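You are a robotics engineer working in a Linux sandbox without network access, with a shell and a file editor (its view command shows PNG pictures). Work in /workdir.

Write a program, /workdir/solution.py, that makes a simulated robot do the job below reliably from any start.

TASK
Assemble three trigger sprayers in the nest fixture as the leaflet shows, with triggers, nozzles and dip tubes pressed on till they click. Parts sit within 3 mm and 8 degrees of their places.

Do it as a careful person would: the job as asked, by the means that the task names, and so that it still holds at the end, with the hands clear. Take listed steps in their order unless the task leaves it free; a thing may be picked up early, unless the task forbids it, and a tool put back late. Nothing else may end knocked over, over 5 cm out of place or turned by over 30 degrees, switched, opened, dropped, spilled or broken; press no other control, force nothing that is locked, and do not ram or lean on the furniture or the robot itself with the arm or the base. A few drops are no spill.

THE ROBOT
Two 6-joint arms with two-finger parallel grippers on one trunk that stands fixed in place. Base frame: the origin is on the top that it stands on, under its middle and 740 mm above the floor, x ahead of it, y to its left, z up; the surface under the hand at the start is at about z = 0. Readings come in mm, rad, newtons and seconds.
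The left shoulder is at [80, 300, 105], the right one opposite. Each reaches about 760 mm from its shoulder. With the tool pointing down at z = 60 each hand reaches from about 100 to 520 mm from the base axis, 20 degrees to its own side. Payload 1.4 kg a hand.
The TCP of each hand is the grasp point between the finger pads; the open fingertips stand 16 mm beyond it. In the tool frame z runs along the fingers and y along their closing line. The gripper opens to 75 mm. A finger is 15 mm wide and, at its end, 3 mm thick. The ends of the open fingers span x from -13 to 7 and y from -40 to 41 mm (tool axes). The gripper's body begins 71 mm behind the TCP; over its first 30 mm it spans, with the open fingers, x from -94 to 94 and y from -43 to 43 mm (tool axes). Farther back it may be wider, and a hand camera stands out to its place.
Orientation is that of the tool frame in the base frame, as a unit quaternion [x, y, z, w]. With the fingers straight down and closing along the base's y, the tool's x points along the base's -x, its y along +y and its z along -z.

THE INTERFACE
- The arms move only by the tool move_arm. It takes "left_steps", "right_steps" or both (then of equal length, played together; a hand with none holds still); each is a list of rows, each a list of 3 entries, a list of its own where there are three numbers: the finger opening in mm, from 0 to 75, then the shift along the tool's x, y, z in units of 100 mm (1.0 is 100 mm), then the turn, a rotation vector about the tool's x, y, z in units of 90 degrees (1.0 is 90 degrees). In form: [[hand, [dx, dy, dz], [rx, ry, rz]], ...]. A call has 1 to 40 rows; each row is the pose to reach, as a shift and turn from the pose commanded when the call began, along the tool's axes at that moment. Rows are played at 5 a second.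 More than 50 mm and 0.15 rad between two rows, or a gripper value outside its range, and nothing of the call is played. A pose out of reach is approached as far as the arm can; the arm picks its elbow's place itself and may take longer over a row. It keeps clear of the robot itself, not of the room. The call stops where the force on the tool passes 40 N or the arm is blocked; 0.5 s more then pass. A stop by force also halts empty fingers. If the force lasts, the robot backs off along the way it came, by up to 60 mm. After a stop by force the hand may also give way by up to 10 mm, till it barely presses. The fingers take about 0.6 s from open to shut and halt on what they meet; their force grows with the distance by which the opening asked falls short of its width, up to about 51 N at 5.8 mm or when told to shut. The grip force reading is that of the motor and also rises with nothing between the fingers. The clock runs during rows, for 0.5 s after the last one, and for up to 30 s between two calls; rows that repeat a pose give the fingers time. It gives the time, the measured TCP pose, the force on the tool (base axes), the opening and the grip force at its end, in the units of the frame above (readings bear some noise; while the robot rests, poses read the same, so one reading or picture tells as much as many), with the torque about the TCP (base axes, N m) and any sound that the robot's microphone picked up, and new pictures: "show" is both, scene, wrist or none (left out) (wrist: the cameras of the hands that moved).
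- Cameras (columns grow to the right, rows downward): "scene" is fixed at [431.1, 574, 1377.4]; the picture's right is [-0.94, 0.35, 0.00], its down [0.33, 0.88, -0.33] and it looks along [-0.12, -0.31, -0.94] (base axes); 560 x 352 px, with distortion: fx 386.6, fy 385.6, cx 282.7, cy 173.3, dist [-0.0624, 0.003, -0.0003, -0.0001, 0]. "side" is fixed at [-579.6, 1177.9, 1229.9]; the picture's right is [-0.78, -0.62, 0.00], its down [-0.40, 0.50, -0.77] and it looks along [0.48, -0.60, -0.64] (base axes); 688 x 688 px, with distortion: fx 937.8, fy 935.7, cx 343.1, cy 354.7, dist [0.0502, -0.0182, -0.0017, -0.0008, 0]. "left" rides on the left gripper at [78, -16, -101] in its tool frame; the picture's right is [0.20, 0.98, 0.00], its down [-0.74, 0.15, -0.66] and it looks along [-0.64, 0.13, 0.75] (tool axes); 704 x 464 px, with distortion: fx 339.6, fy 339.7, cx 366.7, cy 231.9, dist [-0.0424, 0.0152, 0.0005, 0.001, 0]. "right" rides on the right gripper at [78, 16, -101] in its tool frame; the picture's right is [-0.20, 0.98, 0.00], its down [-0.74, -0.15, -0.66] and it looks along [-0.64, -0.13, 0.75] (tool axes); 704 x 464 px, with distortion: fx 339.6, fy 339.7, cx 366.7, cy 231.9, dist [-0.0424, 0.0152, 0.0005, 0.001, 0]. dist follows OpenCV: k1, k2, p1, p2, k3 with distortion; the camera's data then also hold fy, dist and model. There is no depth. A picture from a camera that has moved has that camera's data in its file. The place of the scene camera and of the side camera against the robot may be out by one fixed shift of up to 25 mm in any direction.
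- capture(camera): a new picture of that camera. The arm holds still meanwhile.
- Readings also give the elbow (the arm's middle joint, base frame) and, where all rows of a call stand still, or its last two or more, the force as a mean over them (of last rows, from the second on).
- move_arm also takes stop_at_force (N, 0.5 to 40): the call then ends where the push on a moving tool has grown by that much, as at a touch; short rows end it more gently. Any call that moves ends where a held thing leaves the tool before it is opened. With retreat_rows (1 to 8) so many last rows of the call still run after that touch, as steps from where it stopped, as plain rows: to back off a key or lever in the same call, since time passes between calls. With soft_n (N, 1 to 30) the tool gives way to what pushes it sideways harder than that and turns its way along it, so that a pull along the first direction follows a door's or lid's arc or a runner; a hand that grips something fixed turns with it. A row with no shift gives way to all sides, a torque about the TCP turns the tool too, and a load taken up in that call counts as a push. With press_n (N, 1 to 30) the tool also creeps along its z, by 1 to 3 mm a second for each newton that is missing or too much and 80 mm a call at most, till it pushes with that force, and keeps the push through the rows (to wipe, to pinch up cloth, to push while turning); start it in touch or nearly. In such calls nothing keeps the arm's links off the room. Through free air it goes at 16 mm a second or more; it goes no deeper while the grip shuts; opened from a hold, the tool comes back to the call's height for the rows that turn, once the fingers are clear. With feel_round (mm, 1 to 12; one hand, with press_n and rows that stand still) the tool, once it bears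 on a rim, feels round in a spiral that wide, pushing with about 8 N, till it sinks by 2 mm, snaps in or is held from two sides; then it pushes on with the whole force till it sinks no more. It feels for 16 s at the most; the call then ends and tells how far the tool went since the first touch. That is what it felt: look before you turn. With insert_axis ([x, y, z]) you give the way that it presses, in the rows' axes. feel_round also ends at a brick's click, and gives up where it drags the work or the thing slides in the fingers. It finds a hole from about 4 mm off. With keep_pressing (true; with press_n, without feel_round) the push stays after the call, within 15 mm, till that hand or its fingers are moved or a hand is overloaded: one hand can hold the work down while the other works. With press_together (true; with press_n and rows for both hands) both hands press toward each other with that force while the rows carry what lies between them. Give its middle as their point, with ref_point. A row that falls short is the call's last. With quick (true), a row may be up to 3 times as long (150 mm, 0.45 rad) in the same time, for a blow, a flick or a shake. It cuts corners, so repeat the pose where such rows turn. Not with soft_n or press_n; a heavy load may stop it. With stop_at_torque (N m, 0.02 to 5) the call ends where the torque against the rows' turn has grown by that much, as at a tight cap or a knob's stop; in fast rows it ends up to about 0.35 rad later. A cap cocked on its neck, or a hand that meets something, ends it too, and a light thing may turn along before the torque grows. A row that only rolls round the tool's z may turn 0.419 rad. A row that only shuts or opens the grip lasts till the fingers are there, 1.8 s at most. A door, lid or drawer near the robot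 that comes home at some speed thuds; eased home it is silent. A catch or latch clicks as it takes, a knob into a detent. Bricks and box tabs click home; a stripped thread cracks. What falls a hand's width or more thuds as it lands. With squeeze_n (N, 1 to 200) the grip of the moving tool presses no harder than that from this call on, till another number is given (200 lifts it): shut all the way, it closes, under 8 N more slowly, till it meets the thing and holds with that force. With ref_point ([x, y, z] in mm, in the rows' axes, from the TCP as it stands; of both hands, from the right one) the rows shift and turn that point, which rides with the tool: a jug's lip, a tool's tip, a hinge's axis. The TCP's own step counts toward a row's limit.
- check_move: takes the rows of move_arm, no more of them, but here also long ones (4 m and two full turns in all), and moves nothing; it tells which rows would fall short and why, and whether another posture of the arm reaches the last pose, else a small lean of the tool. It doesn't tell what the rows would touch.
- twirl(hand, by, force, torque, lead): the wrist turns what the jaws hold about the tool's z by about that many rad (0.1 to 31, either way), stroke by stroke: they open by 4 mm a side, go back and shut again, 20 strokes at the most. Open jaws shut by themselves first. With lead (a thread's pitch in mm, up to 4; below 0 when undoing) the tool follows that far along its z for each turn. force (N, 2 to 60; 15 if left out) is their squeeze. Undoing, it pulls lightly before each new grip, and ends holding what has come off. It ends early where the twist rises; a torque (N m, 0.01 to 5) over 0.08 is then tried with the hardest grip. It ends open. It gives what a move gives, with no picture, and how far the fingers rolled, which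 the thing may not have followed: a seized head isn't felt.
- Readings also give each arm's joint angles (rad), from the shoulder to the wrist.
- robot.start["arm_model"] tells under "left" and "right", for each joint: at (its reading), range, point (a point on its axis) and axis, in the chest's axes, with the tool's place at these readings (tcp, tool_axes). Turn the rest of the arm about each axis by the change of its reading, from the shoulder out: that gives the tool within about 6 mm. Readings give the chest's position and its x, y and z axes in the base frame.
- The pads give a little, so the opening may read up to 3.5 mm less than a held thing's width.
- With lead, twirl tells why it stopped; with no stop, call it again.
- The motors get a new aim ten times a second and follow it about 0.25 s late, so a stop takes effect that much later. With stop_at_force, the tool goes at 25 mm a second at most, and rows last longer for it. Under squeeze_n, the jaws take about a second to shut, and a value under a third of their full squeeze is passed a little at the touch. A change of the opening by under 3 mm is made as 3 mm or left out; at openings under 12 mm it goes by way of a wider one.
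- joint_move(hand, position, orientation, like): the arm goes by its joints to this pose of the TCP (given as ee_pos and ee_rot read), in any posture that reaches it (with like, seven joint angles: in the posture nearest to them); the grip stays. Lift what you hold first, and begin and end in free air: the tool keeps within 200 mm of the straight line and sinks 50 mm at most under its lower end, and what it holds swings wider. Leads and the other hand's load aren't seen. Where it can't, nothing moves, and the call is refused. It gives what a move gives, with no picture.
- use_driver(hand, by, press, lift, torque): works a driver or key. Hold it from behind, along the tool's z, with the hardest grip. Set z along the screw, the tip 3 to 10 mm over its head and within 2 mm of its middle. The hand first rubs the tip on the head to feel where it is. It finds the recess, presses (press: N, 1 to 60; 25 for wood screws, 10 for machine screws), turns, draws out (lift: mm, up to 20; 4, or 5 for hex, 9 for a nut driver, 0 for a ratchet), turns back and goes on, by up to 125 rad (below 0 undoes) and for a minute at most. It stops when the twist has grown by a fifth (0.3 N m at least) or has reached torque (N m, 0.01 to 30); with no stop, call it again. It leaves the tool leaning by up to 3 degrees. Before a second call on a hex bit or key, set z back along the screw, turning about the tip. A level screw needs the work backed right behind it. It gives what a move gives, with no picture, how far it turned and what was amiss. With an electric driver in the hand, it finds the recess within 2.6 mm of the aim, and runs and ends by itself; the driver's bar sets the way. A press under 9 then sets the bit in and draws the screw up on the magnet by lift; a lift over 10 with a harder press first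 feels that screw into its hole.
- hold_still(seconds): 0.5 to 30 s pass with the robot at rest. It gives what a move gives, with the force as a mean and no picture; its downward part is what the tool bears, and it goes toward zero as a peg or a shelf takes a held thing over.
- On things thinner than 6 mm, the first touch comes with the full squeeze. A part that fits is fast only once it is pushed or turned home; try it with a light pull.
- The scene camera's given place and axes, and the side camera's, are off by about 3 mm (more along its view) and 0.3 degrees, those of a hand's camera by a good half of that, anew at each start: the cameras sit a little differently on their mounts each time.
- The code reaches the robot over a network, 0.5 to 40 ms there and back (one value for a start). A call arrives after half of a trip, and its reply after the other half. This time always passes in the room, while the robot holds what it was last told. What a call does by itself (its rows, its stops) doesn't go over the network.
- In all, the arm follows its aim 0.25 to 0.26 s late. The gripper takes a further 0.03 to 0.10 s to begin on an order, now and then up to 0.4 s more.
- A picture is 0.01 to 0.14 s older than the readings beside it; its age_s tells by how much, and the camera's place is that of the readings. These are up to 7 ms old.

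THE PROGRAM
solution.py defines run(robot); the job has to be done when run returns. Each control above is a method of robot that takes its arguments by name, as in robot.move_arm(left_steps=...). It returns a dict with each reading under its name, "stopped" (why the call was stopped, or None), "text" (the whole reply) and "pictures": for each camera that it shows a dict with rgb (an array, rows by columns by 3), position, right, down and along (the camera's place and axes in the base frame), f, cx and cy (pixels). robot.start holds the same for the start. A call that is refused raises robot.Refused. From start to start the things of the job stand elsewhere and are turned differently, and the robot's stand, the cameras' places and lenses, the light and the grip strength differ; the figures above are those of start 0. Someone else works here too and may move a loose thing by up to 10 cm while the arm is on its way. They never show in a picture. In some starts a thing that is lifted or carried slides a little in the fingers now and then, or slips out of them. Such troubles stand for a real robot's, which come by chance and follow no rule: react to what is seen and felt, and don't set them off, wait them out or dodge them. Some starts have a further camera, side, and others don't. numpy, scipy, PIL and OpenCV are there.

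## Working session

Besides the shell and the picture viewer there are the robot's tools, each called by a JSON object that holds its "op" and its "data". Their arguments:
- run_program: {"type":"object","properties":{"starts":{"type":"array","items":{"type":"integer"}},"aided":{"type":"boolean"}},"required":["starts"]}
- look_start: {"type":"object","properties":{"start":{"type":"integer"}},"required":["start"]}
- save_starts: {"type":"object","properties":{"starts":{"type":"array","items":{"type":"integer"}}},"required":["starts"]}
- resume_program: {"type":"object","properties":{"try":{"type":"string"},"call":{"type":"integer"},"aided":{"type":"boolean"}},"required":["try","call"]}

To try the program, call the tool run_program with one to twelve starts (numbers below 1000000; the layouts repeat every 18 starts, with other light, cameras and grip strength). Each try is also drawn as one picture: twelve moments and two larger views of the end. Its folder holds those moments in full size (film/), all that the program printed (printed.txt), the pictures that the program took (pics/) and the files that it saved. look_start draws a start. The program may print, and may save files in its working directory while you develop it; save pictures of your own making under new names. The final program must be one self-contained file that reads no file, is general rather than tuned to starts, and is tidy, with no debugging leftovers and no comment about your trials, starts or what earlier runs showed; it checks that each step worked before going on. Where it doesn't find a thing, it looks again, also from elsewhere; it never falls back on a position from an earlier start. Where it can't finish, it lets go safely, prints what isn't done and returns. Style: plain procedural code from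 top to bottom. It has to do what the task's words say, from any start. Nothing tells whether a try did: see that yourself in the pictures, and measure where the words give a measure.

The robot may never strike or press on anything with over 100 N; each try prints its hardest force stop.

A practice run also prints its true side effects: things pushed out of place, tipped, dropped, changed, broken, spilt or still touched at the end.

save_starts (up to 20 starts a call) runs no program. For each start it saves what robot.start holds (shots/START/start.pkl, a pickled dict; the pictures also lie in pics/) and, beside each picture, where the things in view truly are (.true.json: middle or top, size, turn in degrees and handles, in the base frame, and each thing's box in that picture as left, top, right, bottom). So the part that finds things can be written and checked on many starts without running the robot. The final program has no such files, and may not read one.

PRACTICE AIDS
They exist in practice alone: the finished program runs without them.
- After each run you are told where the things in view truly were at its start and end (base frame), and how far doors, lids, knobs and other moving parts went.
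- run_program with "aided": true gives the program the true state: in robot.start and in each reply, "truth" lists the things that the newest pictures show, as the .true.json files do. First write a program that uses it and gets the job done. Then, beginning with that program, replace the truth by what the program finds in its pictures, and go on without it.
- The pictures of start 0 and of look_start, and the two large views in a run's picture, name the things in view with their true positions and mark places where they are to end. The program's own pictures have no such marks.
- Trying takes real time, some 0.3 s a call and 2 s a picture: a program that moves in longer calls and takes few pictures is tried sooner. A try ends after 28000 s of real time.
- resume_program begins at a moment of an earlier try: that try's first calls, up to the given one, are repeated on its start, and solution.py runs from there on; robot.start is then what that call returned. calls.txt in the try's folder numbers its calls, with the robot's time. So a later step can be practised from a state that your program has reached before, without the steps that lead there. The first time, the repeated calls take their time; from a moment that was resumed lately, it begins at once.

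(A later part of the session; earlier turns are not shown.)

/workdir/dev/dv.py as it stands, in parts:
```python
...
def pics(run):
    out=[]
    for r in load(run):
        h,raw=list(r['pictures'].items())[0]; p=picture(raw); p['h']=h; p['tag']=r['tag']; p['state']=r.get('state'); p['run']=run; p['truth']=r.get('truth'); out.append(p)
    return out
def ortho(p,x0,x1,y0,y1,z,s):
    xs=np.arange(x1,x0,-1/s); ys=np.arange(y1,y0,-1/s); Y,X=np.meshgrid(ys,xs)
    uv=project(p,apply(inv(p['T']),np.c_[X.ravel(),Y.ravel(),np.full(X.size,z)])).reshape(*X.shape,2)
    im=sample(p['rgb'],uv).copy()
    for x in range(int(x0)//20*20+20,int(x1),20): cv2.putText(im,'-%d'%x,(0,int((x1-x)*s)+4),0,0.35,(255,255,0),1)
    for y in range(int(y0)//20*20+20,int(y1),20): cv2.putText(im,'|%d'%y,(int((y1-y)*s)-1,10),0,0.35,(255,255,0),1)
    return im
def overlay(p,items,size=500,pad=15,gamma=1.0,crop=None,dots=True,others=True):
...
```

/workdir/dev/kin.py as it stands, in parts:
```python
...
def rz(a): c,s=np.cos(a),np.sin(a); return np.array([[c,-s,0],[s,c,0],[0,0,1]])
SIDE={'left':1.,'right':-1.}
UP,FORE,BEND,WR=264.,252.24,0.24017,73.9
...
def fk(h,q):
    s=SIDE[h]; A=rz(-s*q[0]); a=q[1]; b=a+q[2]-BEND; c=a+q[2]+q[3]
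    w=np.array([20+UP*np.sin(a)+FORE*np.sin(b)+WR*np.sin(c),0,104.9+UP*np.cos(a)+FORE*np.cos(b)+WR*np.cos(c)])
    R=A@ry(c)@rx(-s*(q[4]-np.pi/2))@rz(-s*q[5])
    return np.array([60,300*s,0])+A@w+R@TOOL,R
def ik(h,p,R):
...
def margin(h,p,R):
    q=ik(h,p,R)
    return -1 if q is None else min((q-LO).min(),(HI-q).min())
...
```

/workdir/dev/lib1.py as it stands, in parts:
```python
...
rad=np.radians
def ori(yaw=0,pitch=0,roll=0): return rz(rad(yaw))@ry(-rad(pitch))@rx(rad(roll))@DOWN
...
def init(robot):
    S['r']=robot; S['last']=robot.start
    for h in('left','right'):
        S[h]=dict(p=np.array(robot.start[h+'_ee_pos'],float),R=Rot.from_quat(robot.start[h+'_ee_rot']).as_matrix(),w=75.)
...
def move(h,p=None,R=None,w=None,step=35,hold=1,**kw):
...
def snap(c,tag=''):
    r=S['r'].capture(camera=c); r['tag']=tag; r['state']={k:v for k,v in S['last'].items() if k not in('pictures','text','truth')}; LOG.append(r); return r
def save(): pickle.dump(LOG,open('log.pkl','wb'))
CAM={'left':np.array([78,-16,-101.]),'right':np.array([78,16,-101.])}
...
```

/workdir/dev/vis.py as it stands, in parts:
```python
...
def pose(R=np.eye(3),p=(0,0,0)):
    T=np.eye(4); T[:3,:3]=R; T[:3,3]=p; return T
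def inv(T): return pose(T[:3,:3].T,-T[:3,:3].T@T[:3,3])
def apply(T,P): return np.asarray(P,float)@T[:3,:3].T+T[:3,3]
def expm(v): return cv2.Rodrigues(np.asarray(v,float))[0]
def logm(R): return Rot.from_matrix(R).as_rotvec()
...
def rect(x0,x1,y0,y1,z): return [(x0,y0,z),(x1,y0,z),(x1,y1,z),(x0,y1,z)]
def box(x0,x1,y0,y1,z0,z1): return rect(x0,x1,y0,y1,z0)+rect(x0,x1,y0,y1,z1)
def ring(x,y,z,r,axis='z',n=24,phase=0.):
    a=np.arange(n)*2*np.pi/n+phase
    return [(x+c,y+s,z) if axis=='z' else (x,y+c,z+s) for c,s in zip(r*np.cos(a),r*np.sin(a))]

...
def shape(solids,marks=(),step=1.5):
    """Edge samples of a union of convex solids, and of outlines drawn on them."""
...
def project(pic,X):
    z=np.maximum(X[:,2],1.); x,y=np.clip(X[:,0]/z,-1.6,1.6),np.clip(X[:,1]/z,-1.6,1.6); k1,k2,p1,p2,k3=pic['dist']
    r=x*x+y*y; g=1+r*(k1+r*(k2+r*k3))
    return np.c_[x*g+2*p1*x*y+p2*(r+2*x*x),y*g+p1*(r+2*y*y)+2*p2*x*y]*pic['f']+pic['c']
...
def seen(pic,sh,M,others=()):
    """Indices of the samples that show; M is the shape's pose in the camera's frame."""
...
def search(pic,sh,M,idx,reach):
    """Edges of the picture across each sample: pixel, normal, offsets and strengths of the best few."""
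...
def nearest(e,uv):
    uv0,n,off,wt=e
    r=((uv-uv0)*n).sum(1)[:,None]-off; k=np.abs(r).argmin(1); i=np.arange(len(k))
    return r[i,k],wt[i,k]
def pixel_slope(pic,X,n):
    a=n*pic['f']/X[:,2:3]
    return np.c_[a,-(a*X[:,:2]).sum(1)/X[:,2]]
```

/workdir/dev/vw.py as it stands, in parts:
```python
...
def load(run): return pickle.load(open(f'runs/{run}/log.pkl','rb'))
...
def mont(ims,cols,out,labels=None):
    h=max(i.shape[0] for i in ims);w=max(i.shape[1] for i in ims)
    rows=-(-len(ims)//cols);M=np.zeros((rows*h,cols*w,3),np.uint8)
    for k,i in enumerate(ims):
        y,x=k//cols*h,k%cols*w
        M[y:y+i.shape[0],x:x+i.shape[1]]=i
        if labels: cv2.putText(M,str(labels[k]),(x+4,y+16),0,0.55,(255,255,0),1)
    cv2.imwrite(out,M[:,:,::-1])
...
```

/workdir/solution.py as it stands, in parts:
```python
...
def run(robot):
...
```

View /workdir/view/a.png

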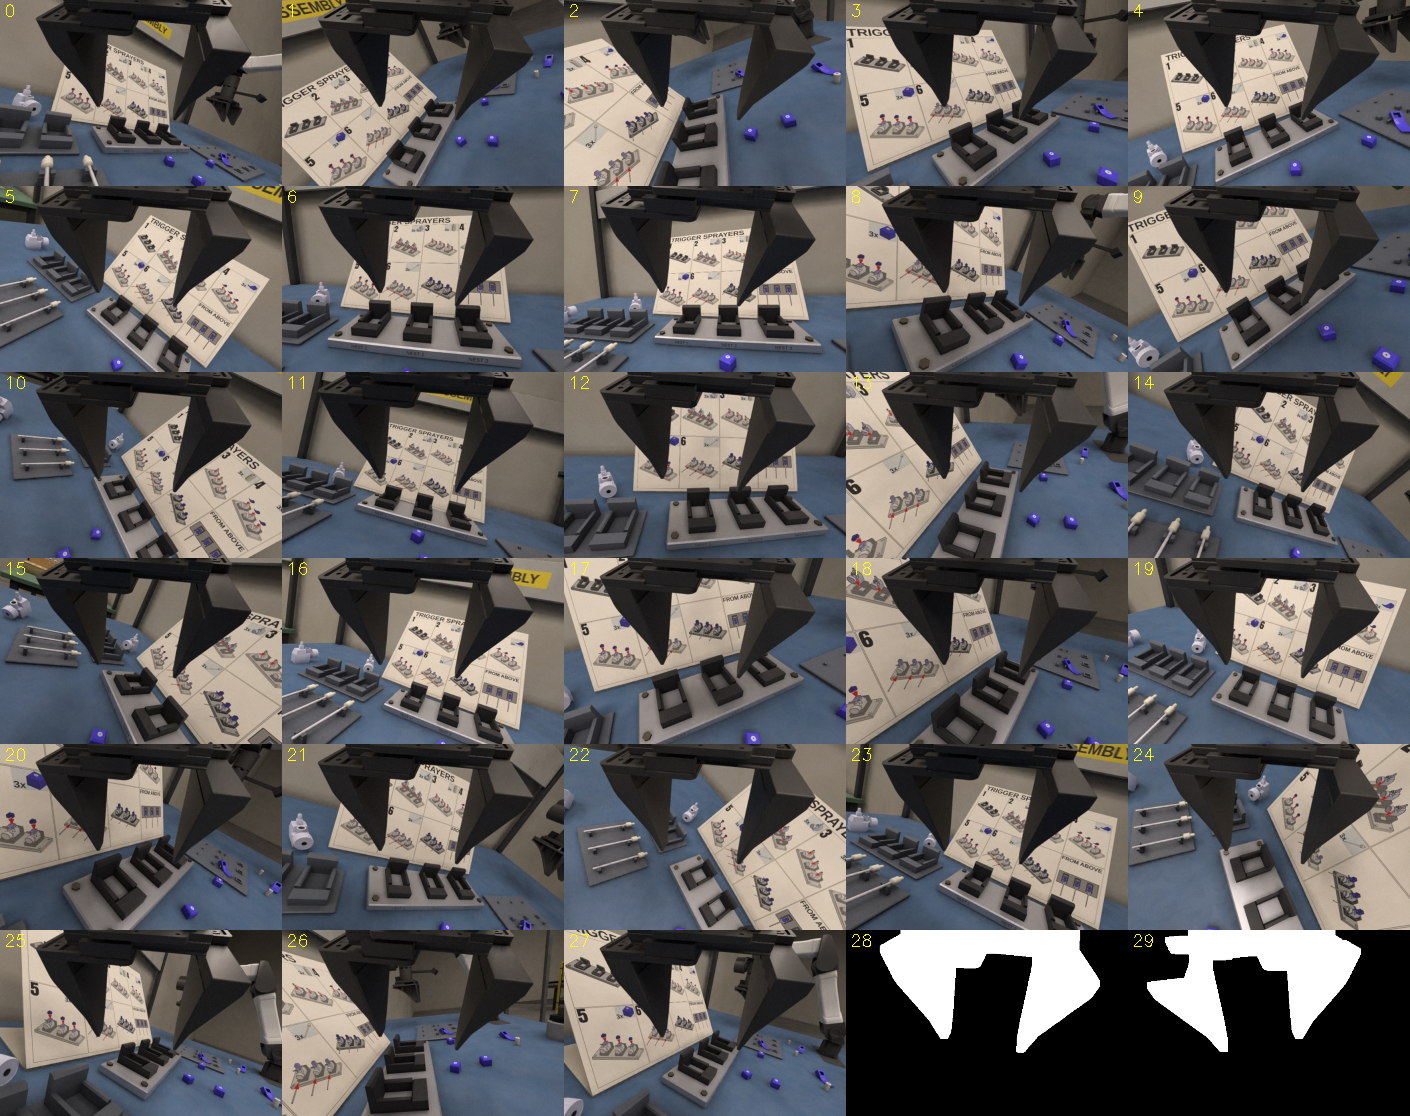

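```bash
cd /workdir && cat > dev/rough.py <<'E'
from dv import *
from scipy.optimize import least_squares
NOZ=np.array([[271,90,8],[313,-41,8],[335,102,8],[309,-120,15.]])
def mount(P,h):
    Ms=[inv(pose(Rot.from_quat(p['state'][h+'_ee_rot']).as_matrix(),p['state'][h+'_ee_pos']))@p['read'] for p in P if p['h']==h and p['tag']=='fix']
    return pose(Rot.from_matrix([M[:3,:3] for M in Ms]).mean().as_matrix(),np.mean([M[:3,3] for M in Ms],0)),np.std([M[:3,3] for M in Ms],0)
def rough(run):
    P=[p for p in pics(run) if p['tag']=='fix']
    for h in SIDE:
        Q=[p for p in P if p['h']==h]
        if len(Q)<5: continue
        M,sd=mount(P,h); print(h,M[:3,3],sd,np.degrees(logm(M[:3,:3])),Q[0]['f'],Q[0]['c'],Q[0]['dist']*100)
        for p in Q:
            p['mask']=np.load(f'dev/mask_{h}.npy'); p['M']=M
            t=p['read']@inv(M); p['q']=ik(h,t[:3,3],t[:3,:3])
            a=cv2.GaussianBlur(p['rgb'],(0,0),1).astype(float); m=(a[...,2]>1.8*a[...,1]+15)
            n,l,st,c=cv2.connectedComponentsWithStats(m.astype(np.uint8)); p['blobs']=c[1:][st[1:,4]>40]
        def T(p,x): a,R=fk(h,p['q']+x); return pose(R,a)@M
        def res(x):
            r=[x/0.05]
            for p in Q:
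                if not len(p['blobs']): continue
                uv=project(p,apply(inv(T(p,x)),NOZ)); d=p['blobs'][:,None]-uv[None]; k=np.linalg.norm(d,axis=2).argmin(1); r.append(d[np.arange(len(k)),k].ravel())
            return np.concatenate(r)
        x=np.zeros(6)
        for s in(15,5,2): x=least_squares(res,x,loss='cauchy',f_scale=s).x
        print('offsets',np.degrees(x),np.median(np.abs(res(0*x))),np.median(np.abs(res(x))))
        for p in Q: p['T']=T(p,x)
    return P
if __name__=='__main__':
    P=rough('007_start18'); rough('007_start54')
    ims=[ortho(P[24],350,490,120,300,12,4),ortho(P[12],350,490,10,190,12,4)]
    for i,c in((13,(366,75)),(17,(480,100))):
        cr=cv2.getRectSubPix(P[i]['rgb'],(200,150),c)[::-1,::-1]; ims.append(cv2.resize(cr,(720,540),interpolation=cv2.INTER_CUBIC))
    mont([((i/255.)**0.6*255).astype(np.uint8) for i in ims],2,'view/a.png')
E
python3 dev/rough.py
```

```text
left [  78.1   -15.94 -101.64] [0.35 0.53 0.21] [-34.4  -28.    74.64] [339.6 339.7] [366.7 231.9] [-4.24  1.52  0.05  0.1   0.  ]
offsets [ 1.75 -0.76  1.17 -2.63  1.08 -3.43] 12.105680827786543 2.900024640650326
right [  77.72   16.06 -101.89] [0.17 0.29 0.18] [-29.46 -36.22  96.72] [339.6 339.7] [366.7 231.9] [-4.24  1.52  0.05  0.1   0.  ]
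offsets [-1.79  0.68  0.03  0.95 -2.41  6.29] 25.028086983191034 3.7093227011111196
left [  78.2   -15.83 -101.75] [0.42 0.62 0.25] [-34.38 -27.99  74.75] [339.6 339.7] [366.7 231.9] [-4.24  1.52  0.05  0.1   0.  ]
offsets [ 1.77 -1.03  1.16 -2.57  0.92 -3.16] 12.392422345377966 2.937694360126713
right [  77.67   16.03 -101.92] [0.19 0.4  0.16] [-29.51 -36.29  96.81] [339.6 339.7] [366.7 231.9] [-4.24  1.52  0.05  0.1   0.  ]
offsets [-1.59  0.49  0.17  0.65 -2.32  5.87] 24.78714789944589 5.298482599124151
```

View /workdir/view/a.png

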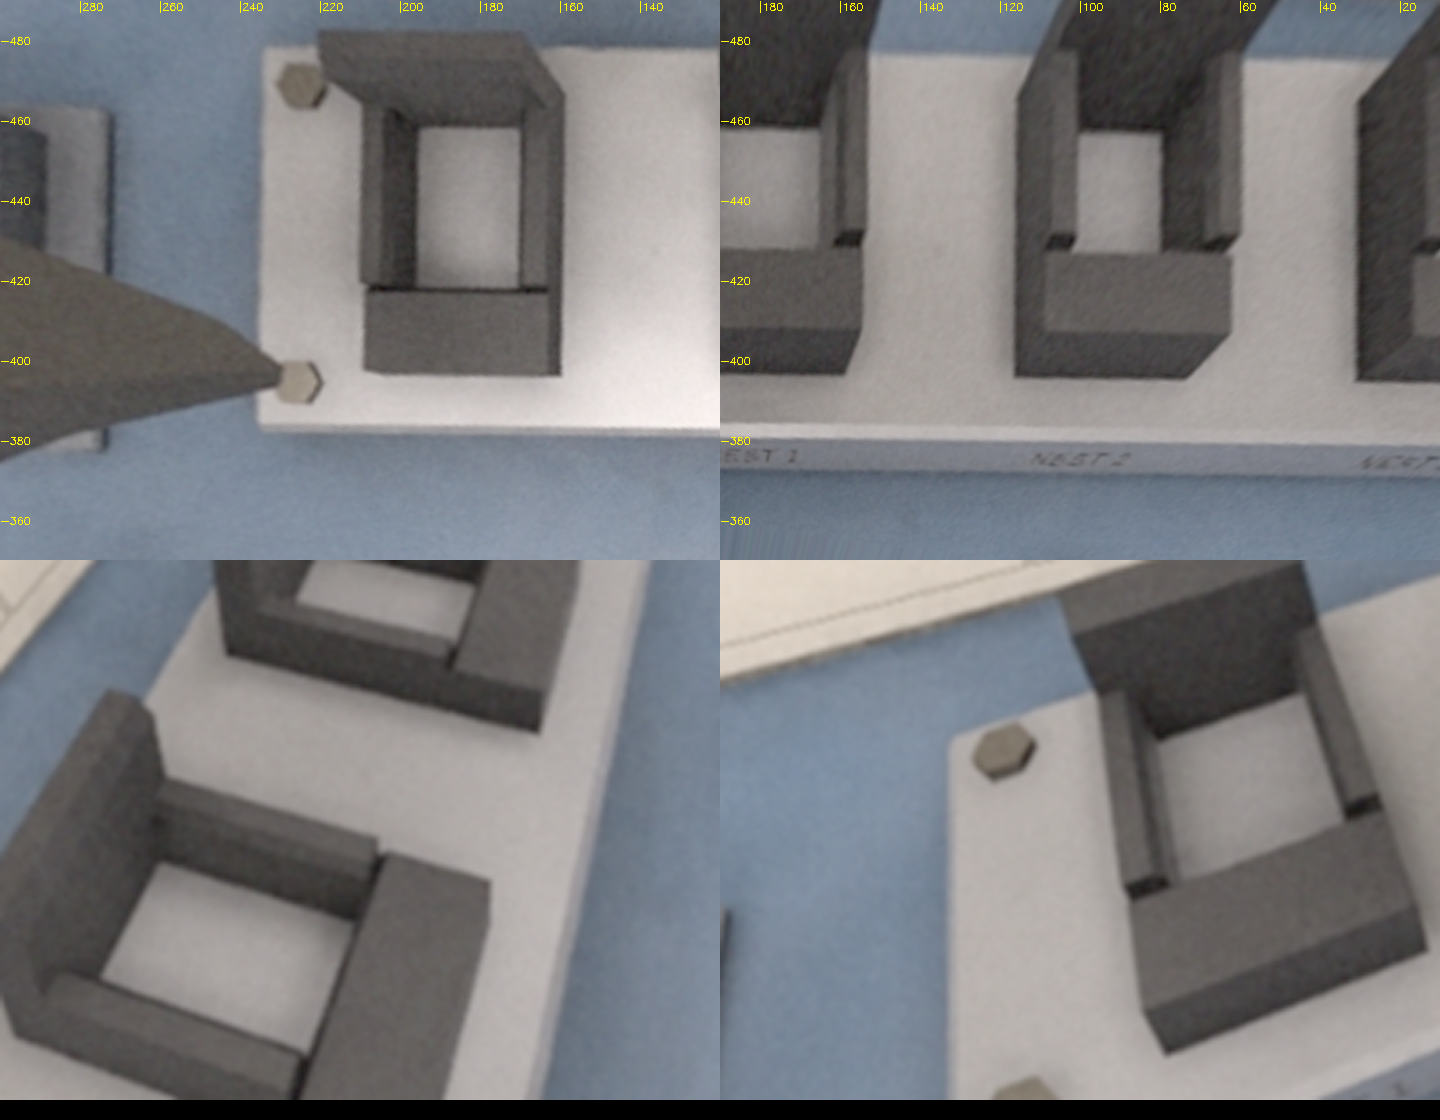

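```bash
cd /workdir && cat > dev/pfit.py <<'E'
"""offline: fit shape parameters + poses. obs = list of (pic, M) with M = shape pose in camera frame"""
from dv import *
def verts(build,th):
    s,m=build(**th); return np.vstack([np.array(x,float) for x in s]+[np.array(x[0],float) for x in m])
def step_pose(M,d): return M@pose(expm(d[3:]),d[:3])
def lin(p,sh,M,idx,e,P=None):
    P=sh['P'][idx] if P is None else P
    X=apply(M,P); r,w=nearest(e,project(p,X)); g=pixel_slope(p,X,e[1])@M[:3,:3]
    return r,w,np.c_[g,np.cross(P,g)]
def fit1(p,sh,M,reaches=(12,8,5,3,2),sig=(10,0.1),others=()):
    M0=M
    for reach in reaches:
        idx=seen(p,sh,M,others)
        if len(idx)<15: return M,0,9
        e=search(p,sh,M,idx,reach)
        for s in (reach/2,reach/3,reach/4,reach/5):
            r,w,J=lin(p,sh,M,idx,e); w=w/(1+(r/s)**2)**2
            D=inv(M0)@M; x=np.r_[D[:3,3],logm(D[:3,:3])]; L=np.diag(np.repeat([sig[0]**-2,sig[1]**-2],3))*s*s*10
            M=step_pose(M,-np.linalg.solve(J.T@(J*w[:,None])+L,J.T@(w*r)+L@x))
    return M,np.mean(np.abs(r)<0.8),np.median(np.abs(r[np.abs(r)<5])) if (np.abs(r)<5).any() else 9
def pfit(build,th,obs,fixed=(),reaches=(4,3,2,2,1.5),step=1.5,prior=1.0):
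    keys=[k for k in th if k not in fixed]; th=dict(th); th0=dict(th)
    for reach in reaches:
        sh=shape(*build(**th),step=step); data=[]
        for o in obs:
            p,M=o[:2]; idx=seen(p,sh,M,o[2] if len(o)>2 else ()); data.append((idx,search(p,sh,M,idx,reach)) if len(idx)>15 else None)
        for s in (reach/2,reach/3,reach/4):
            V=verts(build,th); ip=lambda V:V[sh['a']]*(1-sh['f'])+V[sh['b']]*sh['f']
            P=ip(V); dP=np.stack([ip(verts(build,{**th,k:th[k]+1e-3})-V)/1e-3 for k in keys],2)
            H=np.eye(len(keys))*prior; b=prior*np.array([th[k]-th0[k] for k in keys],float); back=[];R=[]
            for o,d in zip(obs,data):
                if d is None: continue
                r,w,J=lin(o[0],sh,o[1],d[0],d[1],P[d[0]]); w=w/(1+(r/s)**2)**2; K=np.einsum('ni,nik->nk',J[:,:3],dP[d[0]])
                A=np.linalg.inv(J.T@(J*w[:,None])+np.diag([.02]*3+[100]*3)); B=J.T@(K*w[:,None]); a=J.T@(w*r)
                H+=K.T@(K*w[:,None])-B.T@A@B; b+=K.T@(w*r)-B.T@A@a; back.append((o,A,B,a)); R.append(r)
            dk=-np.linalg.solve(H,b)
            for k,v in zip(keys,dk): th[k]+=v
            for o,A,B,a in back: o[1]=step_pose(o[1],-A@(a+B@dk))
        R=np.abs(np.concatenate(R))
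    sd=np.sqrt(np.diag(np.linalg.inv(H)))
    print('inl %.2f med %.3f'%(np.mean(R<.8),np.median(R[R<3])),', '.join('%s=%.2f%s'%(k,th[k],'?' if v>0.3 else '') for k,v in zip(keys,sd)))
    return th
E
cat > dev/mfix.py <<'E'
from pfit import *
from rough import rough
def fixture(px,py,ph,pc,pitch,x0,x1,x2,x3,w,wi,hf,hs,cs,csh,hb,cb,cbh,bx,by,br,bh):
    S=[rect(-px,px,-py,py,0)+rect(-px,px,-py,py,ph-pc)+rect(-px+pc,px-pc,-py+pc,py-pc,ph)]
    for y in(-pitch,0,pitch):
        S.append(box(x0,x1,y-w,y+w,ph,ph+hf))
        S.append(box(x2,x3,y-w,y+w,ph,ph+hb-cbh)+rect(x2+cb,x3,y-w,y+w,ph+hb))
        for s in(-1,1): S.append(box(x1,x2,y+s*wi,y+s*w,ph,ph+hs-csh)+rect(x1,x2,y+s*(wi+cs),y+s*w,ph+hs))
    for a in(-1,1):
        for b in(-1,1): S.append(ring(a*bx,b*by,ph,br,n=6,phase=np.pi/2)+ring(a*bx,b*by,ph+bh,br,n=6,phase=np.pi/2))
    return S,[]
th=dict(px=48,py=140,ph=12,pc=2,pitch=85,x0=-34,x1=-14,x2=28,x3=36,w=21.5,wi=13.5,hf=14,hs=17,cs=3,csh=4,hb=38,cb=3,cbh=4,bx=37,by=129,br=6,bh=3)
if __name__=='__main__':
    P=rough('007_start18')+rough('007_start54')
    T=pose(rz(0),[430,95,0]); sh=shape(*fixture(**th),step=3)
    obs=[]
    for p in P:
        M,q,m=fit1(p,sh,inv(p['T'])@T,(16,12,8,5,3)); obs.append([p,M]); p['ql']=q
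    print(np.array([p['ql'] for p in P]))
    th=pfit(fixture,th,[o for o in obs if o[0]['ql']>0.3],fixed=['pitch'],step=3)
    sh=shape(*fixture(**th),step=3)
    for o in obs:
        c=[fit1(o[0],sh,M) for M in(o[1],inv(o[0]['T'])@T)]; o[1],o[0]['ql'],_=max(c,key=lambda c:c[1])
    print(np.array([p['ql'] for p in P]))
    obs=[o for o in obs if o[0]['ql']>0.45]
    th=pfit(fixture,th,obs,fixed=['pitch'],step=3,reaches=(3,2,1.5,1.5))
    sh=shape(*fixture(**th),step=2)
    pickle.dump((th,[(o[0]['run'],o[0]['h'],o[0]['read'],o[1],o[0]['state']) for o in obs]),open('dev/fix.pkl','wb'))
    mont([overlay(o[0],[(sh,o[0]['T']@o[1])],750,gamma=.6) for o in (obs[13],obs[17])],2,'view/a.png')
E
time python3 dev/mfix.py | grep -v -e ^left -e ^right -e ^offs
```

```text
[0.64 0.63 0.64 0.66 0.67 0.66 0.67 0.68 0.62 0.66 0.64 0.7  0.68 0.63 0.62 0.71 0.68 0.62 0.64 0.66 0.64 0.65 0.67 0.67 0.66 0.56 0.6  0.55 0.62 0.68 0.7  0.7  0.66 0.67 0.7  0.55 0.57 0.68 0.59
 0.64 0.64 0.68 0.67 0.68 0.67 0.69 0.67 0.67 0.68 0.69 0.64 0.68 0.67 0.7  0.68 0.63 0.66 0.69 0.7  0.64 0.66 0.68 0.64 0.68 0.68 0.68 0.67 0.59 0.62 0.55 0.63 0.7  0.69 0.7  0.66 0.67 0.71 0.57
 0.58 0.69 0.62 0.64 0.65 0.69]
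inl 0.80 med 0.102 px=48.57, py=140.09, ph=13.88, pc=2.10, x0=-34.40, x1=-15.80, x2=27.18, x3=36.02, w=21.55, wi=14.63, hf=14.00, hs=16.83, cs=1.89, csh=2.08, hb=37.72, cb=2.99, cbh=4.01, bx=36.47, by=128.00, br=5.97, bh=3.43
[0.76 0.77 0.75 0.82 0.82 0.8  0.84 0.82 0.82 0.84 0.79 0.78 0.85 0.77 0.78 0.85 0.81 0.81 0.83 0.8  0.77 0.8  0.8  0.81 0.8  0.72 0.77 0.7  0.75 0.85 0.86 0.82 0.82 0.81 0.82 0.71 0.65 0.81 0.76
 0.76 0.74 0.81 0.78 0.8  0.8  0.84 0.82 0.82 0.85 0.83 0.84 0.85 0.8  0.79 0.86 0.79 0.8  0.85 0.81 0.84 0.86 0.83 0.82 0.84 0.82 0.82 0.81 0.76 0.78 0.73 0.78 0.87 0.86 0.83 0.84 0.83 0.83 0.75
 0.74 0.82 0.77 0.76 0.74 0.79]
inl 0.80 med 0.102 px=48.57, py=140.08, ph=13.88, pc=2.10, x0=-34.40, x1=-15.81, x2=27.18, x3=36.02, w=21.55, wi=14.63, hf=14.00, hs=16.82, cs=1.89, csh=2.07, hb=37.72, cb=2.99, cbh=4.01, bx=36.47, by=128.00, br=5.97, bh=3.43
real	0m15.037s
user	0m14.666s
sys	0m0.636s
```

View /workdir/view/a.png

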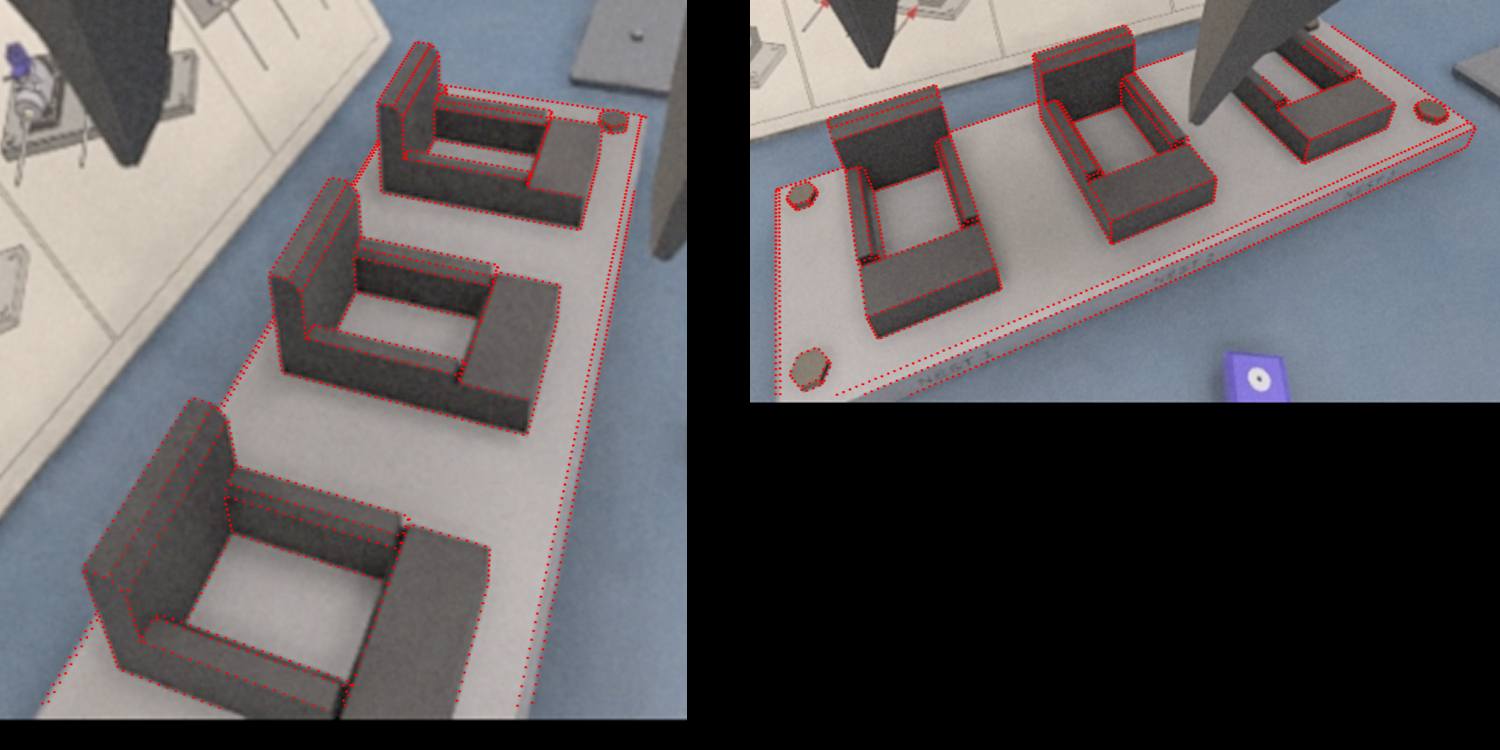

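```bash
cd /workdir && cat > dev/err.py <<'E'
from dv import *
from scipy.optimize import least_squares
th,D=pickle.load(open('dev/fix.pkl','rb'))
for run in('007_start18','007_start54'):
  for h in SIDE:
    d=[x for x in D if x[0]==run and x[1]==h]
    rows=[]
    for _,_,read,M,st in d:
        E=pose(Rot.from_quat(st[h+'_ee_rot']).as_matrix(),st[h+'_ee_pos']); q=np.delete(st[h+'_joint angles'],2); p,R=fk(h,q)
        Mo=inv(E)@read; true=pose(rz(0),[430,95,0])@inv(M); Et=true@inv(Mo)
        rows.append(np.r_[q,p-E[:3,3],Mo[:3,3],np.degrees(logm(Mo[:3,:3])),Et[:3,3]-E[:3,3],np.degrees(logm(Et[:3,:3]@E[:3,:3].T))])
    rows=np.array(rows)
    if run.endswith('18'): print(rows[:12,[0,1,2,3,4,5,9,10,11,15,16,17,18,19,20]].round(1))
    print(run,h,'\n',rows.mean(0)[6:],'\n',rows.std(0)[6:])
E
python3 dev/err.py
```

```text
[[  -0.4   -0.5    2.3    1.     0.7   -0.8   78.1  -16.3 -101.7    2.2   -1.    -3.2    3.9   -4.6   -2.8]
 [   0.7   -0.5    2.     1.1    1.8   -0.6   78.4  -16.  -101.7    2.6  -11.1    3.7    1.1   -2.9   -3.6]
 [   0.5   -0.1    2.     0.8    1.5   -1.2   78.4  -17.  -101.6    4.4  -11.6    4.3    1.2   -4.    -3.6]
 [   0.3   -0.2    2.1    0.7    1.4   -0.5   78.2  -15.9 -102.     4.2   -7.1    2.4    2.1   -3.9   -3.5]
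 [   0.8   -0.1    1.8    1.1    2.     0.2   78.2  -15.8 -101.5    1.   -10.6    1.3    0.8   -2.    -3.6]
 [   0.6   -0.3    1.8    1.2    1.7    1.    78.   -15.3 -101.8   -1.3   -9.5    0.9    1.1   -3.2   -3.8]
 [   0.8    0.     1.9    0.8    2.1    0.7   78.1  -15.8 -101.3   -0.5   -9.2    1.6    1.2   -1.9   -3.2]
 [   0.9   -0.1    2.     0.9    2.3    0.9   78.2  -15.4 -101.4   -1.4   -9.9    0.8    1.1   -1.4   -3.1]
 [   0.1    0.1    1.7    1.     1.    -0.6   78.4  -16.4 -101.9    5.2   -5.8   -2.8    1.3   -5.1   -3.4]
 [   0.6    0.     1.8    1.     1.9   -0.1   78.4  -16.  -101.1    2.8   -9.8    1.3    0.9   -2.    -3.8]
 [   0.7   -0.2    1.7    1.2    1.8    1.5   77.7  -15.3 -101.7   -1.9  -10.1    1.     1.    -2.9   -3.5]
 [   1.    -0.5    2.4    0.8    2.2    0.9   77.8  -15.4 -101.9   -2.6  -10.1    1.7    1.2   -2.3   -2.9]]
007_start18 left 
 [  -0.01    0.01   -0.18   78.1   -15.94 -101.64  -34.4   -28.     74.64    2.31   -7.84   -0.26    1.3    -3.4    -3.64] 
 [0.21 0.23 0.25 0.35 0.53 0.21 0.08 0.06 0.05 3.06 2.59 2.25 0.69 1.1  0.39]
[[   1.1    0.3    1.4    0.8    1.9   -0.1   77.8   16.  -101.6   -2.6  -10.3   -9.3    2.7    3.5   -5. ]
 [   1.3    0.6    1.1    1.1    2.3    0.7   77.8   15.9 -101.5    1.1   -9.1  -12.2    3.7    1.8   -4.9]
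 [   0.5    0.2    1.5    1.     1.    -0.1   77.9   16.2 -102.    -1.6   -9.8   -0.9    1.1    5.5   -4.8]
 [   1.2    0.7    0.7    1.3    2.1    0.9   77.7   15.8 -101.9    3.4   -8.6  -10.6    2.8    2.    -5.8]
 [   1.2    0.6    0.9    1.2    2.    -0.1   78.1   16.  -102.2   -1.6  -10.1  -12.     2.4    2.9   -5.4]
 [   0.2    0.2    1.7    0.9    0.7   -1.2   77.7   16.3 -102.    -1.2  -13.9   -1.1    1.4    6.1   -4.3]
 [   0.4   -0.     1.8    0.8    0.9   -1.2   77.5   16.3 -102.2   -1.2  -13.1   -3.7    1.9    5.7   -4.4]
 [   0.9   -0.2    2.2    0.3    1.6   -0.4   77.7   15.8 -101.9   -3.1  -11.6   -7.9    2.7    4.9   -3.5]
 [   0.3   -0.4    2.3    0.6    0.9   -1.    77.5   15.9 -101.8   -3.2  -10.7   -4.1    3.1    5.4   -3.6]
 [   0.7   -0.     1.6    0.9    1.3   -1.4   77.6   16.6 -101.8    0.1  -13.7   -5.2    1.9    5.    -4.9]
 [   0.7    0.6    0.6    1.5    1.4   -1.3   77.8   16.4 -101.9    0.9  -13.7   -5.6    0.9    3.8   -6.1]
 [   1.5    0.5    1.2    1.2    2.3    0.9   77.5   15.5 -101.8   -0.7   -8.   -13.8    3.     2.3   -4.7]]
007_start18 right 
 [  -0.07   -0.01   -0.03   77.72   16.06 -101.89  -29.46  -36.22   96.72   -0.8   -11.04   -7.19    2.29    4.08   -4.77] 
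 [0.24 0.19 0.28 0.17 0.29 0.18 0.05 0.08 0.04 1.84 2.03 4.21 0.83 1.5  0.75]
007_start54 left 
 [   0.01   -0.05   -0.13   78.2   -15.83 -101.75  -34.38  -27.99   74.75    2.35   -8.42    1.61    1.18   -3.44   -3.48] 
 [0.2  0.3  0.26 0.42 0.62 0.25 0.05 0.05 0.05 2.94 2.87 2.13 0.68 1.07 0.4 ]
007_start54 right 
 [   0.04    0.02   -0.19   77.67   16.03 -101.92  -29.51  -36.29   96.81   -0.36   -8.33   -7.64    2.17    4.02   -4.75] 
 [0.26 0.37 0.3  0.19 0.4  0.16 0.05 0.04 0.05 2.7  1.91 4.45 0.81 1.47 0.71]
```

```bash
cd /workdir && cat > dev/err.py <<'E'
from dv import *
from scipy.optimize import least_squares
th,D=pickle.load(open('dev/fix.pkl','rb'))
def nomount(h):
    s=SIDE[h]; u,_,vt=np.linalg.svd(np.array([[.2*s,.98,0],[-.74,.15*s,-.66],[-.64,.13*s,.75]]).T); return pose(u@vt,[78,-16*s,-101])
def grav(h,q):
    def U(q):
        p,R=fk(h,q); a=q[1]; b=a+q[2]-BEND
        return (1.2*0.5*UP*np.cos(a)+1.0*(UP*np.cos(a)+.5*FORE*np.cos(b))+1.3*(p-R@[44,0,150])[2])*9.81e-3
    return np.array([(U(q+1e-4*e)-U(q))/1e-4 for e in np.eye(6)])
def run(runname,terms,verbose=False,hands=('left','right')):
    data={}
    for h in hands:
        rows=[];prev=None
        for r,hh,read,M,st in D:
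            if r!=runname or hh!=h: continue
            q=ik(h,st[h+'_ee_pos'],Rot.from_quat(st[h+'_ee_rot']).as_matrix())
            rows.append((q,grav(h,q),np.sign(q-prev) if prev is not None else 0*q,M)); prev=q
        data[h]=rows
    names=['off','mount']+terms
    def res(x,raw=False):
        F=pose(rz(x[2]),[430+x[0],95+x[1],0]); out=[];pr=[x[3:4]/0.01]
        for i,h in enumerate(hands):
            X=dict(zip(names,x[4:].reshape(len(hands),-1,6)[i])); z=np.zeros(6)
            pr+=[X['off']/0.1,X['mount']/([2]*3+[.004]*3)]+[X[k]/{'grav':.01,'back':.005,'gain':.02,'base':np.array([3]*3+[.01]*3),'gsign':.005,'quad':.02}[k] for k in terms]
            Mo=nomount(h); Mo=pose(expm(X['mount'][3:])@Mo[:3,:3],Mo[:3,3]+X['mount'][:3]); B=X.get('base',z); B=pose(expm(B[3:]),B[:3])
            qm=np.array([0,.435,1.27,1.43,1.56,0])
            for q,g,sg,M in data[h]:
                p,R=fk(h,q+X['off']+X.get('grav',z)*g+X.get('back',z)*sg+X.get('gain',z)*(q-qm)+X.get('quad',z)*(np.cos(q-qm)-1)+X.get('gsign',z)*np.tanh(g/0.1))
                M=pose(M[:3,:3],M[:3,3]*(1+x[3])); Et=F@inv(M)@inv(Mo); E=B@pose(R,p)
                out.append(np.r_[Et[:3,3]-E[:3,3],np.degrees(logm(Et[:3,:3]@E[:3,:3].T))])
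        out=np.array(out)
        return out if raw else np.r_[(out/([.3]*3+[.08]*3)).ravel(),np.concatenate(pr)]
    x=least_squares(res,np.zeros(4+6*len(names)*len(hands)),x_scale='jac').x
    print(runname,terms,'rms',np.sqrt((res(x,True)**2).mean(0)),'fix',x[:2],np.degrees(x[2]).round(2),'scale',x[3].round(4))
    if verbose:
        for i,h in enumerate(hands):
            for k,v in zip(names,x[4:].reshape(len(hands),-1,6)[i]): print('   ',h,k,np.r_[v[:3],np.degrees(v[3:])] if k in('mount','base') else np.degrees(v))
    return res(x,True)
if __name__=='__main__':
    run('007_start18',[],True)
    for t in(['grav'],['back'],['gain'],['base'],['gsign']): run('007_start18',t)
    run('007_start18',['grav','back','gain','gsign'],True,('left',))
    run('007_start54',['grav','back','gain','gsign'],True,('left',))
E
time python3 dev/err.py
```

```text
007_start18 [] rms [0.65 0.6  0.99 0.12 0.13 0.14] fix [4.57 5.52] -0.48 scale -0.009
    left off [ 0.73 -0.67  1.26 -3.27  0.79 -4.04]
    left mount [-1.07  1.44  1.4   0.02  0.08 -0.03]
    right off [-1.63  1.12 -0.35  0.41 -1.59  5.87]
    right mount [ 0.78 -1.82  1.39 -0.01 -0.07  0.07]
007_start18 ['grav'] rms [0.64 0.56 0.8  0.12 0.1  0.14] fix [3.85 5.33] -0.57 scale -0.0055
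007_start18 ['back'] rms [0.55 0.46 0.95 0.12 0.1  0.14] fix [5.06 6.1 ] -0.4 scale -0.0085
007_start18 ['gain'] rms [0.63 0.56 0.93 0.1  0.12 0.14] fix [3.   5.18] -0.62 scale -0.0101
007_start18 ['base'] rms [0.51 0.52 0.36 0.08 0.1  0.13] fix [1.56 1.76] -1.18 scale -0.0042
007_start18 ['gsign'] rms [0.63 0.6  0.99 0.11 0.13 0.14] fix [4.58 5.6 ] -0.48 scale -0.0089
007_start18 ['grav', 'back', 'gain', 'gsign'] rms [0.24 0.31 0.25 0.07 0.07 0.09] fix [8.19 9.27] 0.28 scale 0.0003
    left off [-0.   -0.61 -0.21 -3.02  0.78 -3.98]
    left mount [ 0.06  1.06  0.05  0.01  0.02 -0.02]
    left grav [-0.   -0.04 -0.18 -0.27  0.08 -0.  ]
    left back [-0.11 -0.01  0.02  0.02 -0.05 -0.03]
    left gain [ 0.07  0.07  0.18  0.28  0.45 -0.  ]
    left gsign [-0.    0.    0.   -0.07 -0.43  0.  ]
007_start54 ['grav', 'back', 'gain', 'gsign'] rms [0.25 0.31 0.31 0.08 0.07 0.08] fix [7.55 9.9 ] 0.34 scale -0.0019
    left off [ 0.   -0.24  0.2  -3.19  0.82 -3.85]
    left mount [-1.34  0.51 -1.52 -0.02 -0.06 -0.  ]
    left grav [ 0.    0.03 -0.18 -0.37  0.02 -0.  ]
    left back [-0.07  0.    0.02  0.01 -0.04 -0.03]
    left gain [ 0.03  0.43 -0.02  0.24  0.47  0.02]
    left gsign [-0.    0.   -0.   -0.05 -0.43  0.  ]
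real	0m13.179s
user	0m22.820s
sys	0m0.032s
```

```bash
cd /workdir && cat > dev/t.py <<'E'
from err import *
ims=[]
for runname,mt,fx in(('007_start18',[0.06,1.06,0.05],(438.19,104.27,.28)),('007_start54',[-1.34,.51,-1.52],(437.55,104.9,.34))):
    h='left';prev=None;rows=[]
    Mo=nomount(h);Mo[:3,3]+=mt;F=pose(rz(np.radians(fx[2])),[fx[0],fx[1],0])
    for r,hh,read,M,st in D:
        if r!=runname or hh!=h: continue
        q=ik(h,st[h+'_ee_pos'],Rot.from_quat(st[h+'_ee_rot']).as_matrix()); Et=F@inv(M)@inv(Mo)
        rows.append((q,grav(h,q),np.sign(q-prev) if prev is not None else 0*q,np.degrees(ik(h,Et[:3,3],Et[:3,:3])-q))); prev=q
    q,g,sg,d=map(np.array,zip(*rows))
    for j in range(6):
        x=g[:,j] if 0<j<5 else q[:,j]; im=np.full((250,250,3),255,np.uint8); m=d[:,j].mean()
        for a,b,s in zip(x,d[:,j],sg[:,j]): cv2.circle(im,(int(15+220*(a-x.min())/np.ptp(x)),int(125-(b-m)*110)),3,(255,0,0) if s>0 else (0,0,255),-1)
        cv2.putText(im,'J%d x%.1f..%.1f m%.2f'%(j,x.min(),x.max(),m),(3,244),0,.45,(0,0,0),1); cv2.rectangle(im,(0,0),(249,249),(0,0,0)); ims.append(im)
mont(ims,6,'view/a.png')
E
python3 dev/t.py
```

```text
(no output)
```

View /workdir/view/a.png

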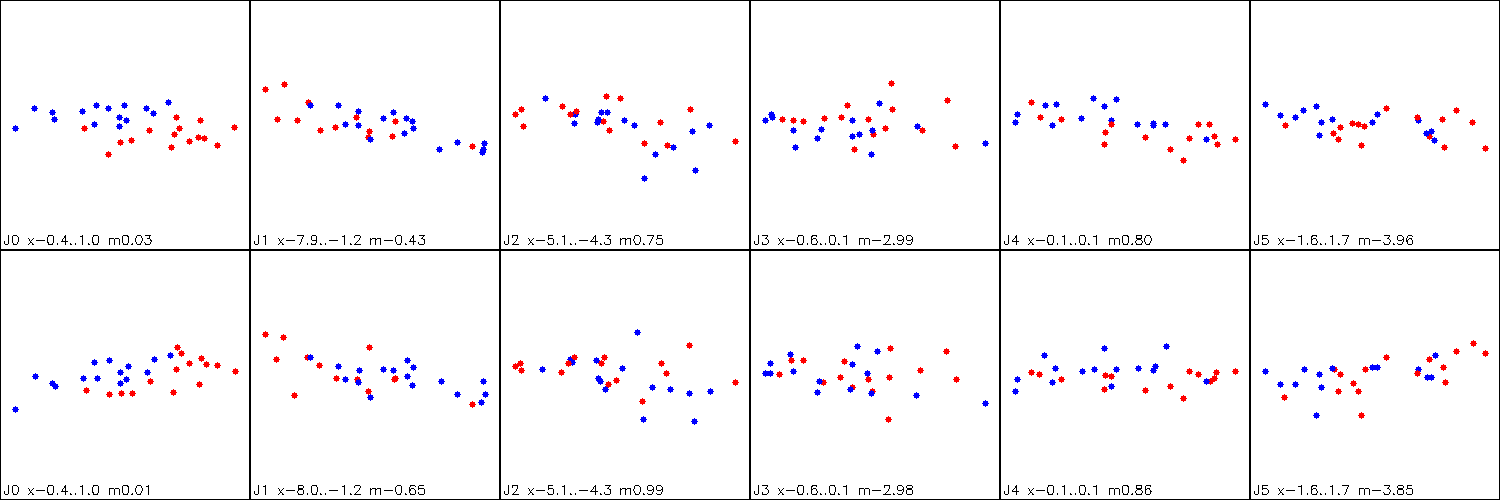

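```bash
cd /workdir
cat dev/kin.py dev/lib1.py > solution.py; cat >> solution.py <<'E'
PTS=np.array([[x,y,z] for x in(-94,10) for y in(-50,50) for z in(-71,-110)]+[[0,42,16],[0,-42,16],[0,0,16],[0,55,-30],[0,-55,-30],[-130,0,-166],[-90,0,-260],[78,16,-83],[78,-16,-83],[95,16,-100],[95,-16,-100]])
def run(robot):
    init(robot); T=robot.start['truth']
    leaf=[t for t in T if t['name']=='leaflet'][0]
    def free(p,R):
        W=p+PTS@R.T; L=(W-leaf['centre'])@rz(rad(leaf['yaw']+90))
        if W[:,2].min()<42 or np.any((L[:,0]>-125+0.5*W[:,2])&(np.abs(L[:,1])<240)): return False
        if np.any((W[:,0]>330)&(W[:,1]>-60)&(W[:,2]<75)): return False
        if np.any(np.hypot(W[:,0]-60,np.abs(W[:,1])-300)<110): return False
        return not any(np.any((np.hypot(*(W[:,:2]-t['centre'][:2]).T)<55)&(W[:,2]<2*t['centre'][2]+18)) for t in T if 'body' in t['name'])
    rng=np.random.default_rng(1)
    todo=[]
    for nm in('body','trigger','nozzle','piston','tube'):
        c=[t for t in T if nm in t['name']]
        odd=[t for t in c if t['tilt']>60 and nm!='tube']
        c=sorted([t for t in c if t not in odd],key=lambda t:abs(np.hypot(t['centre'][0]-60,abs(t['centre'][1])-300)-290))
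        todo+=[(t,5) for t in odd]+[(c[0],7 if nm=='body' else 5 if nm=='trigger' else 3)]
    for h in SIDE: move(h,[250,400*SIDE[h],180],ori(25*SIDE[h],15))
    for h in SIDE:
        for t,N in todo:
            if (t['centre'][1]>0)!=(h=='left'): continue
            c=np.array(t['centre']); az=np.degrees(np.arctan2(c[1]-300*SIDE[h],c[0]-60))
            for yaw in np.linspace(-100,100,N):
                best=None
                for k in range(400):
                    R=ori(az+yaw+rng.uniform(-15,15),rng.uniform(0,45),rng.uniform(-25,25)); d=rng.uniform(85,100+k/3)
                    p=c-R@(CAM[h]+np.array([-0.37,0.075*SIDE[h],0.926])*(d+(35 if 'body' in t['name'] or 'tube' in t['name'] else 0)))
                    if margin(h,p,R)>0.06 and free(p,R): best=(p,R); break
                if best is None: continue
                ok=lambda q0,q1: all(free(*fk(h,q0+(q1-q0)*u)) for u in np.linspace(0,1,15))
                q0=ik(h,S[h]['p'],S[h]['R']);q1=ik(h,p,R)
                if not ok(q0,q1):
                    up=np.array([0,-.15,-.2,0,0,0])
                    if not(ok(q0,q0+up) and ok(q0+up,q1+up) and ok(q1+up,q1)): continue
                    move(h,*fk(h,q0+up),hold=0);move(h,*fk(h,q1+up),hold=0)
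                move(h,p,R,w=float(rng.choice([75,60,45,30,15])),hold=4); snap(h,t)
        move(h,*fk(h,ik(h,S[h]['p'],S[h]['R'])+[0,-.15,-.2,0,0,0]))
        move(h,[250,400*SIDE[h],180],ori(25*SIDE[h],15),w=0,hold=4); snap(h,'shut')
    save()
E
```

```text
(no output)
```

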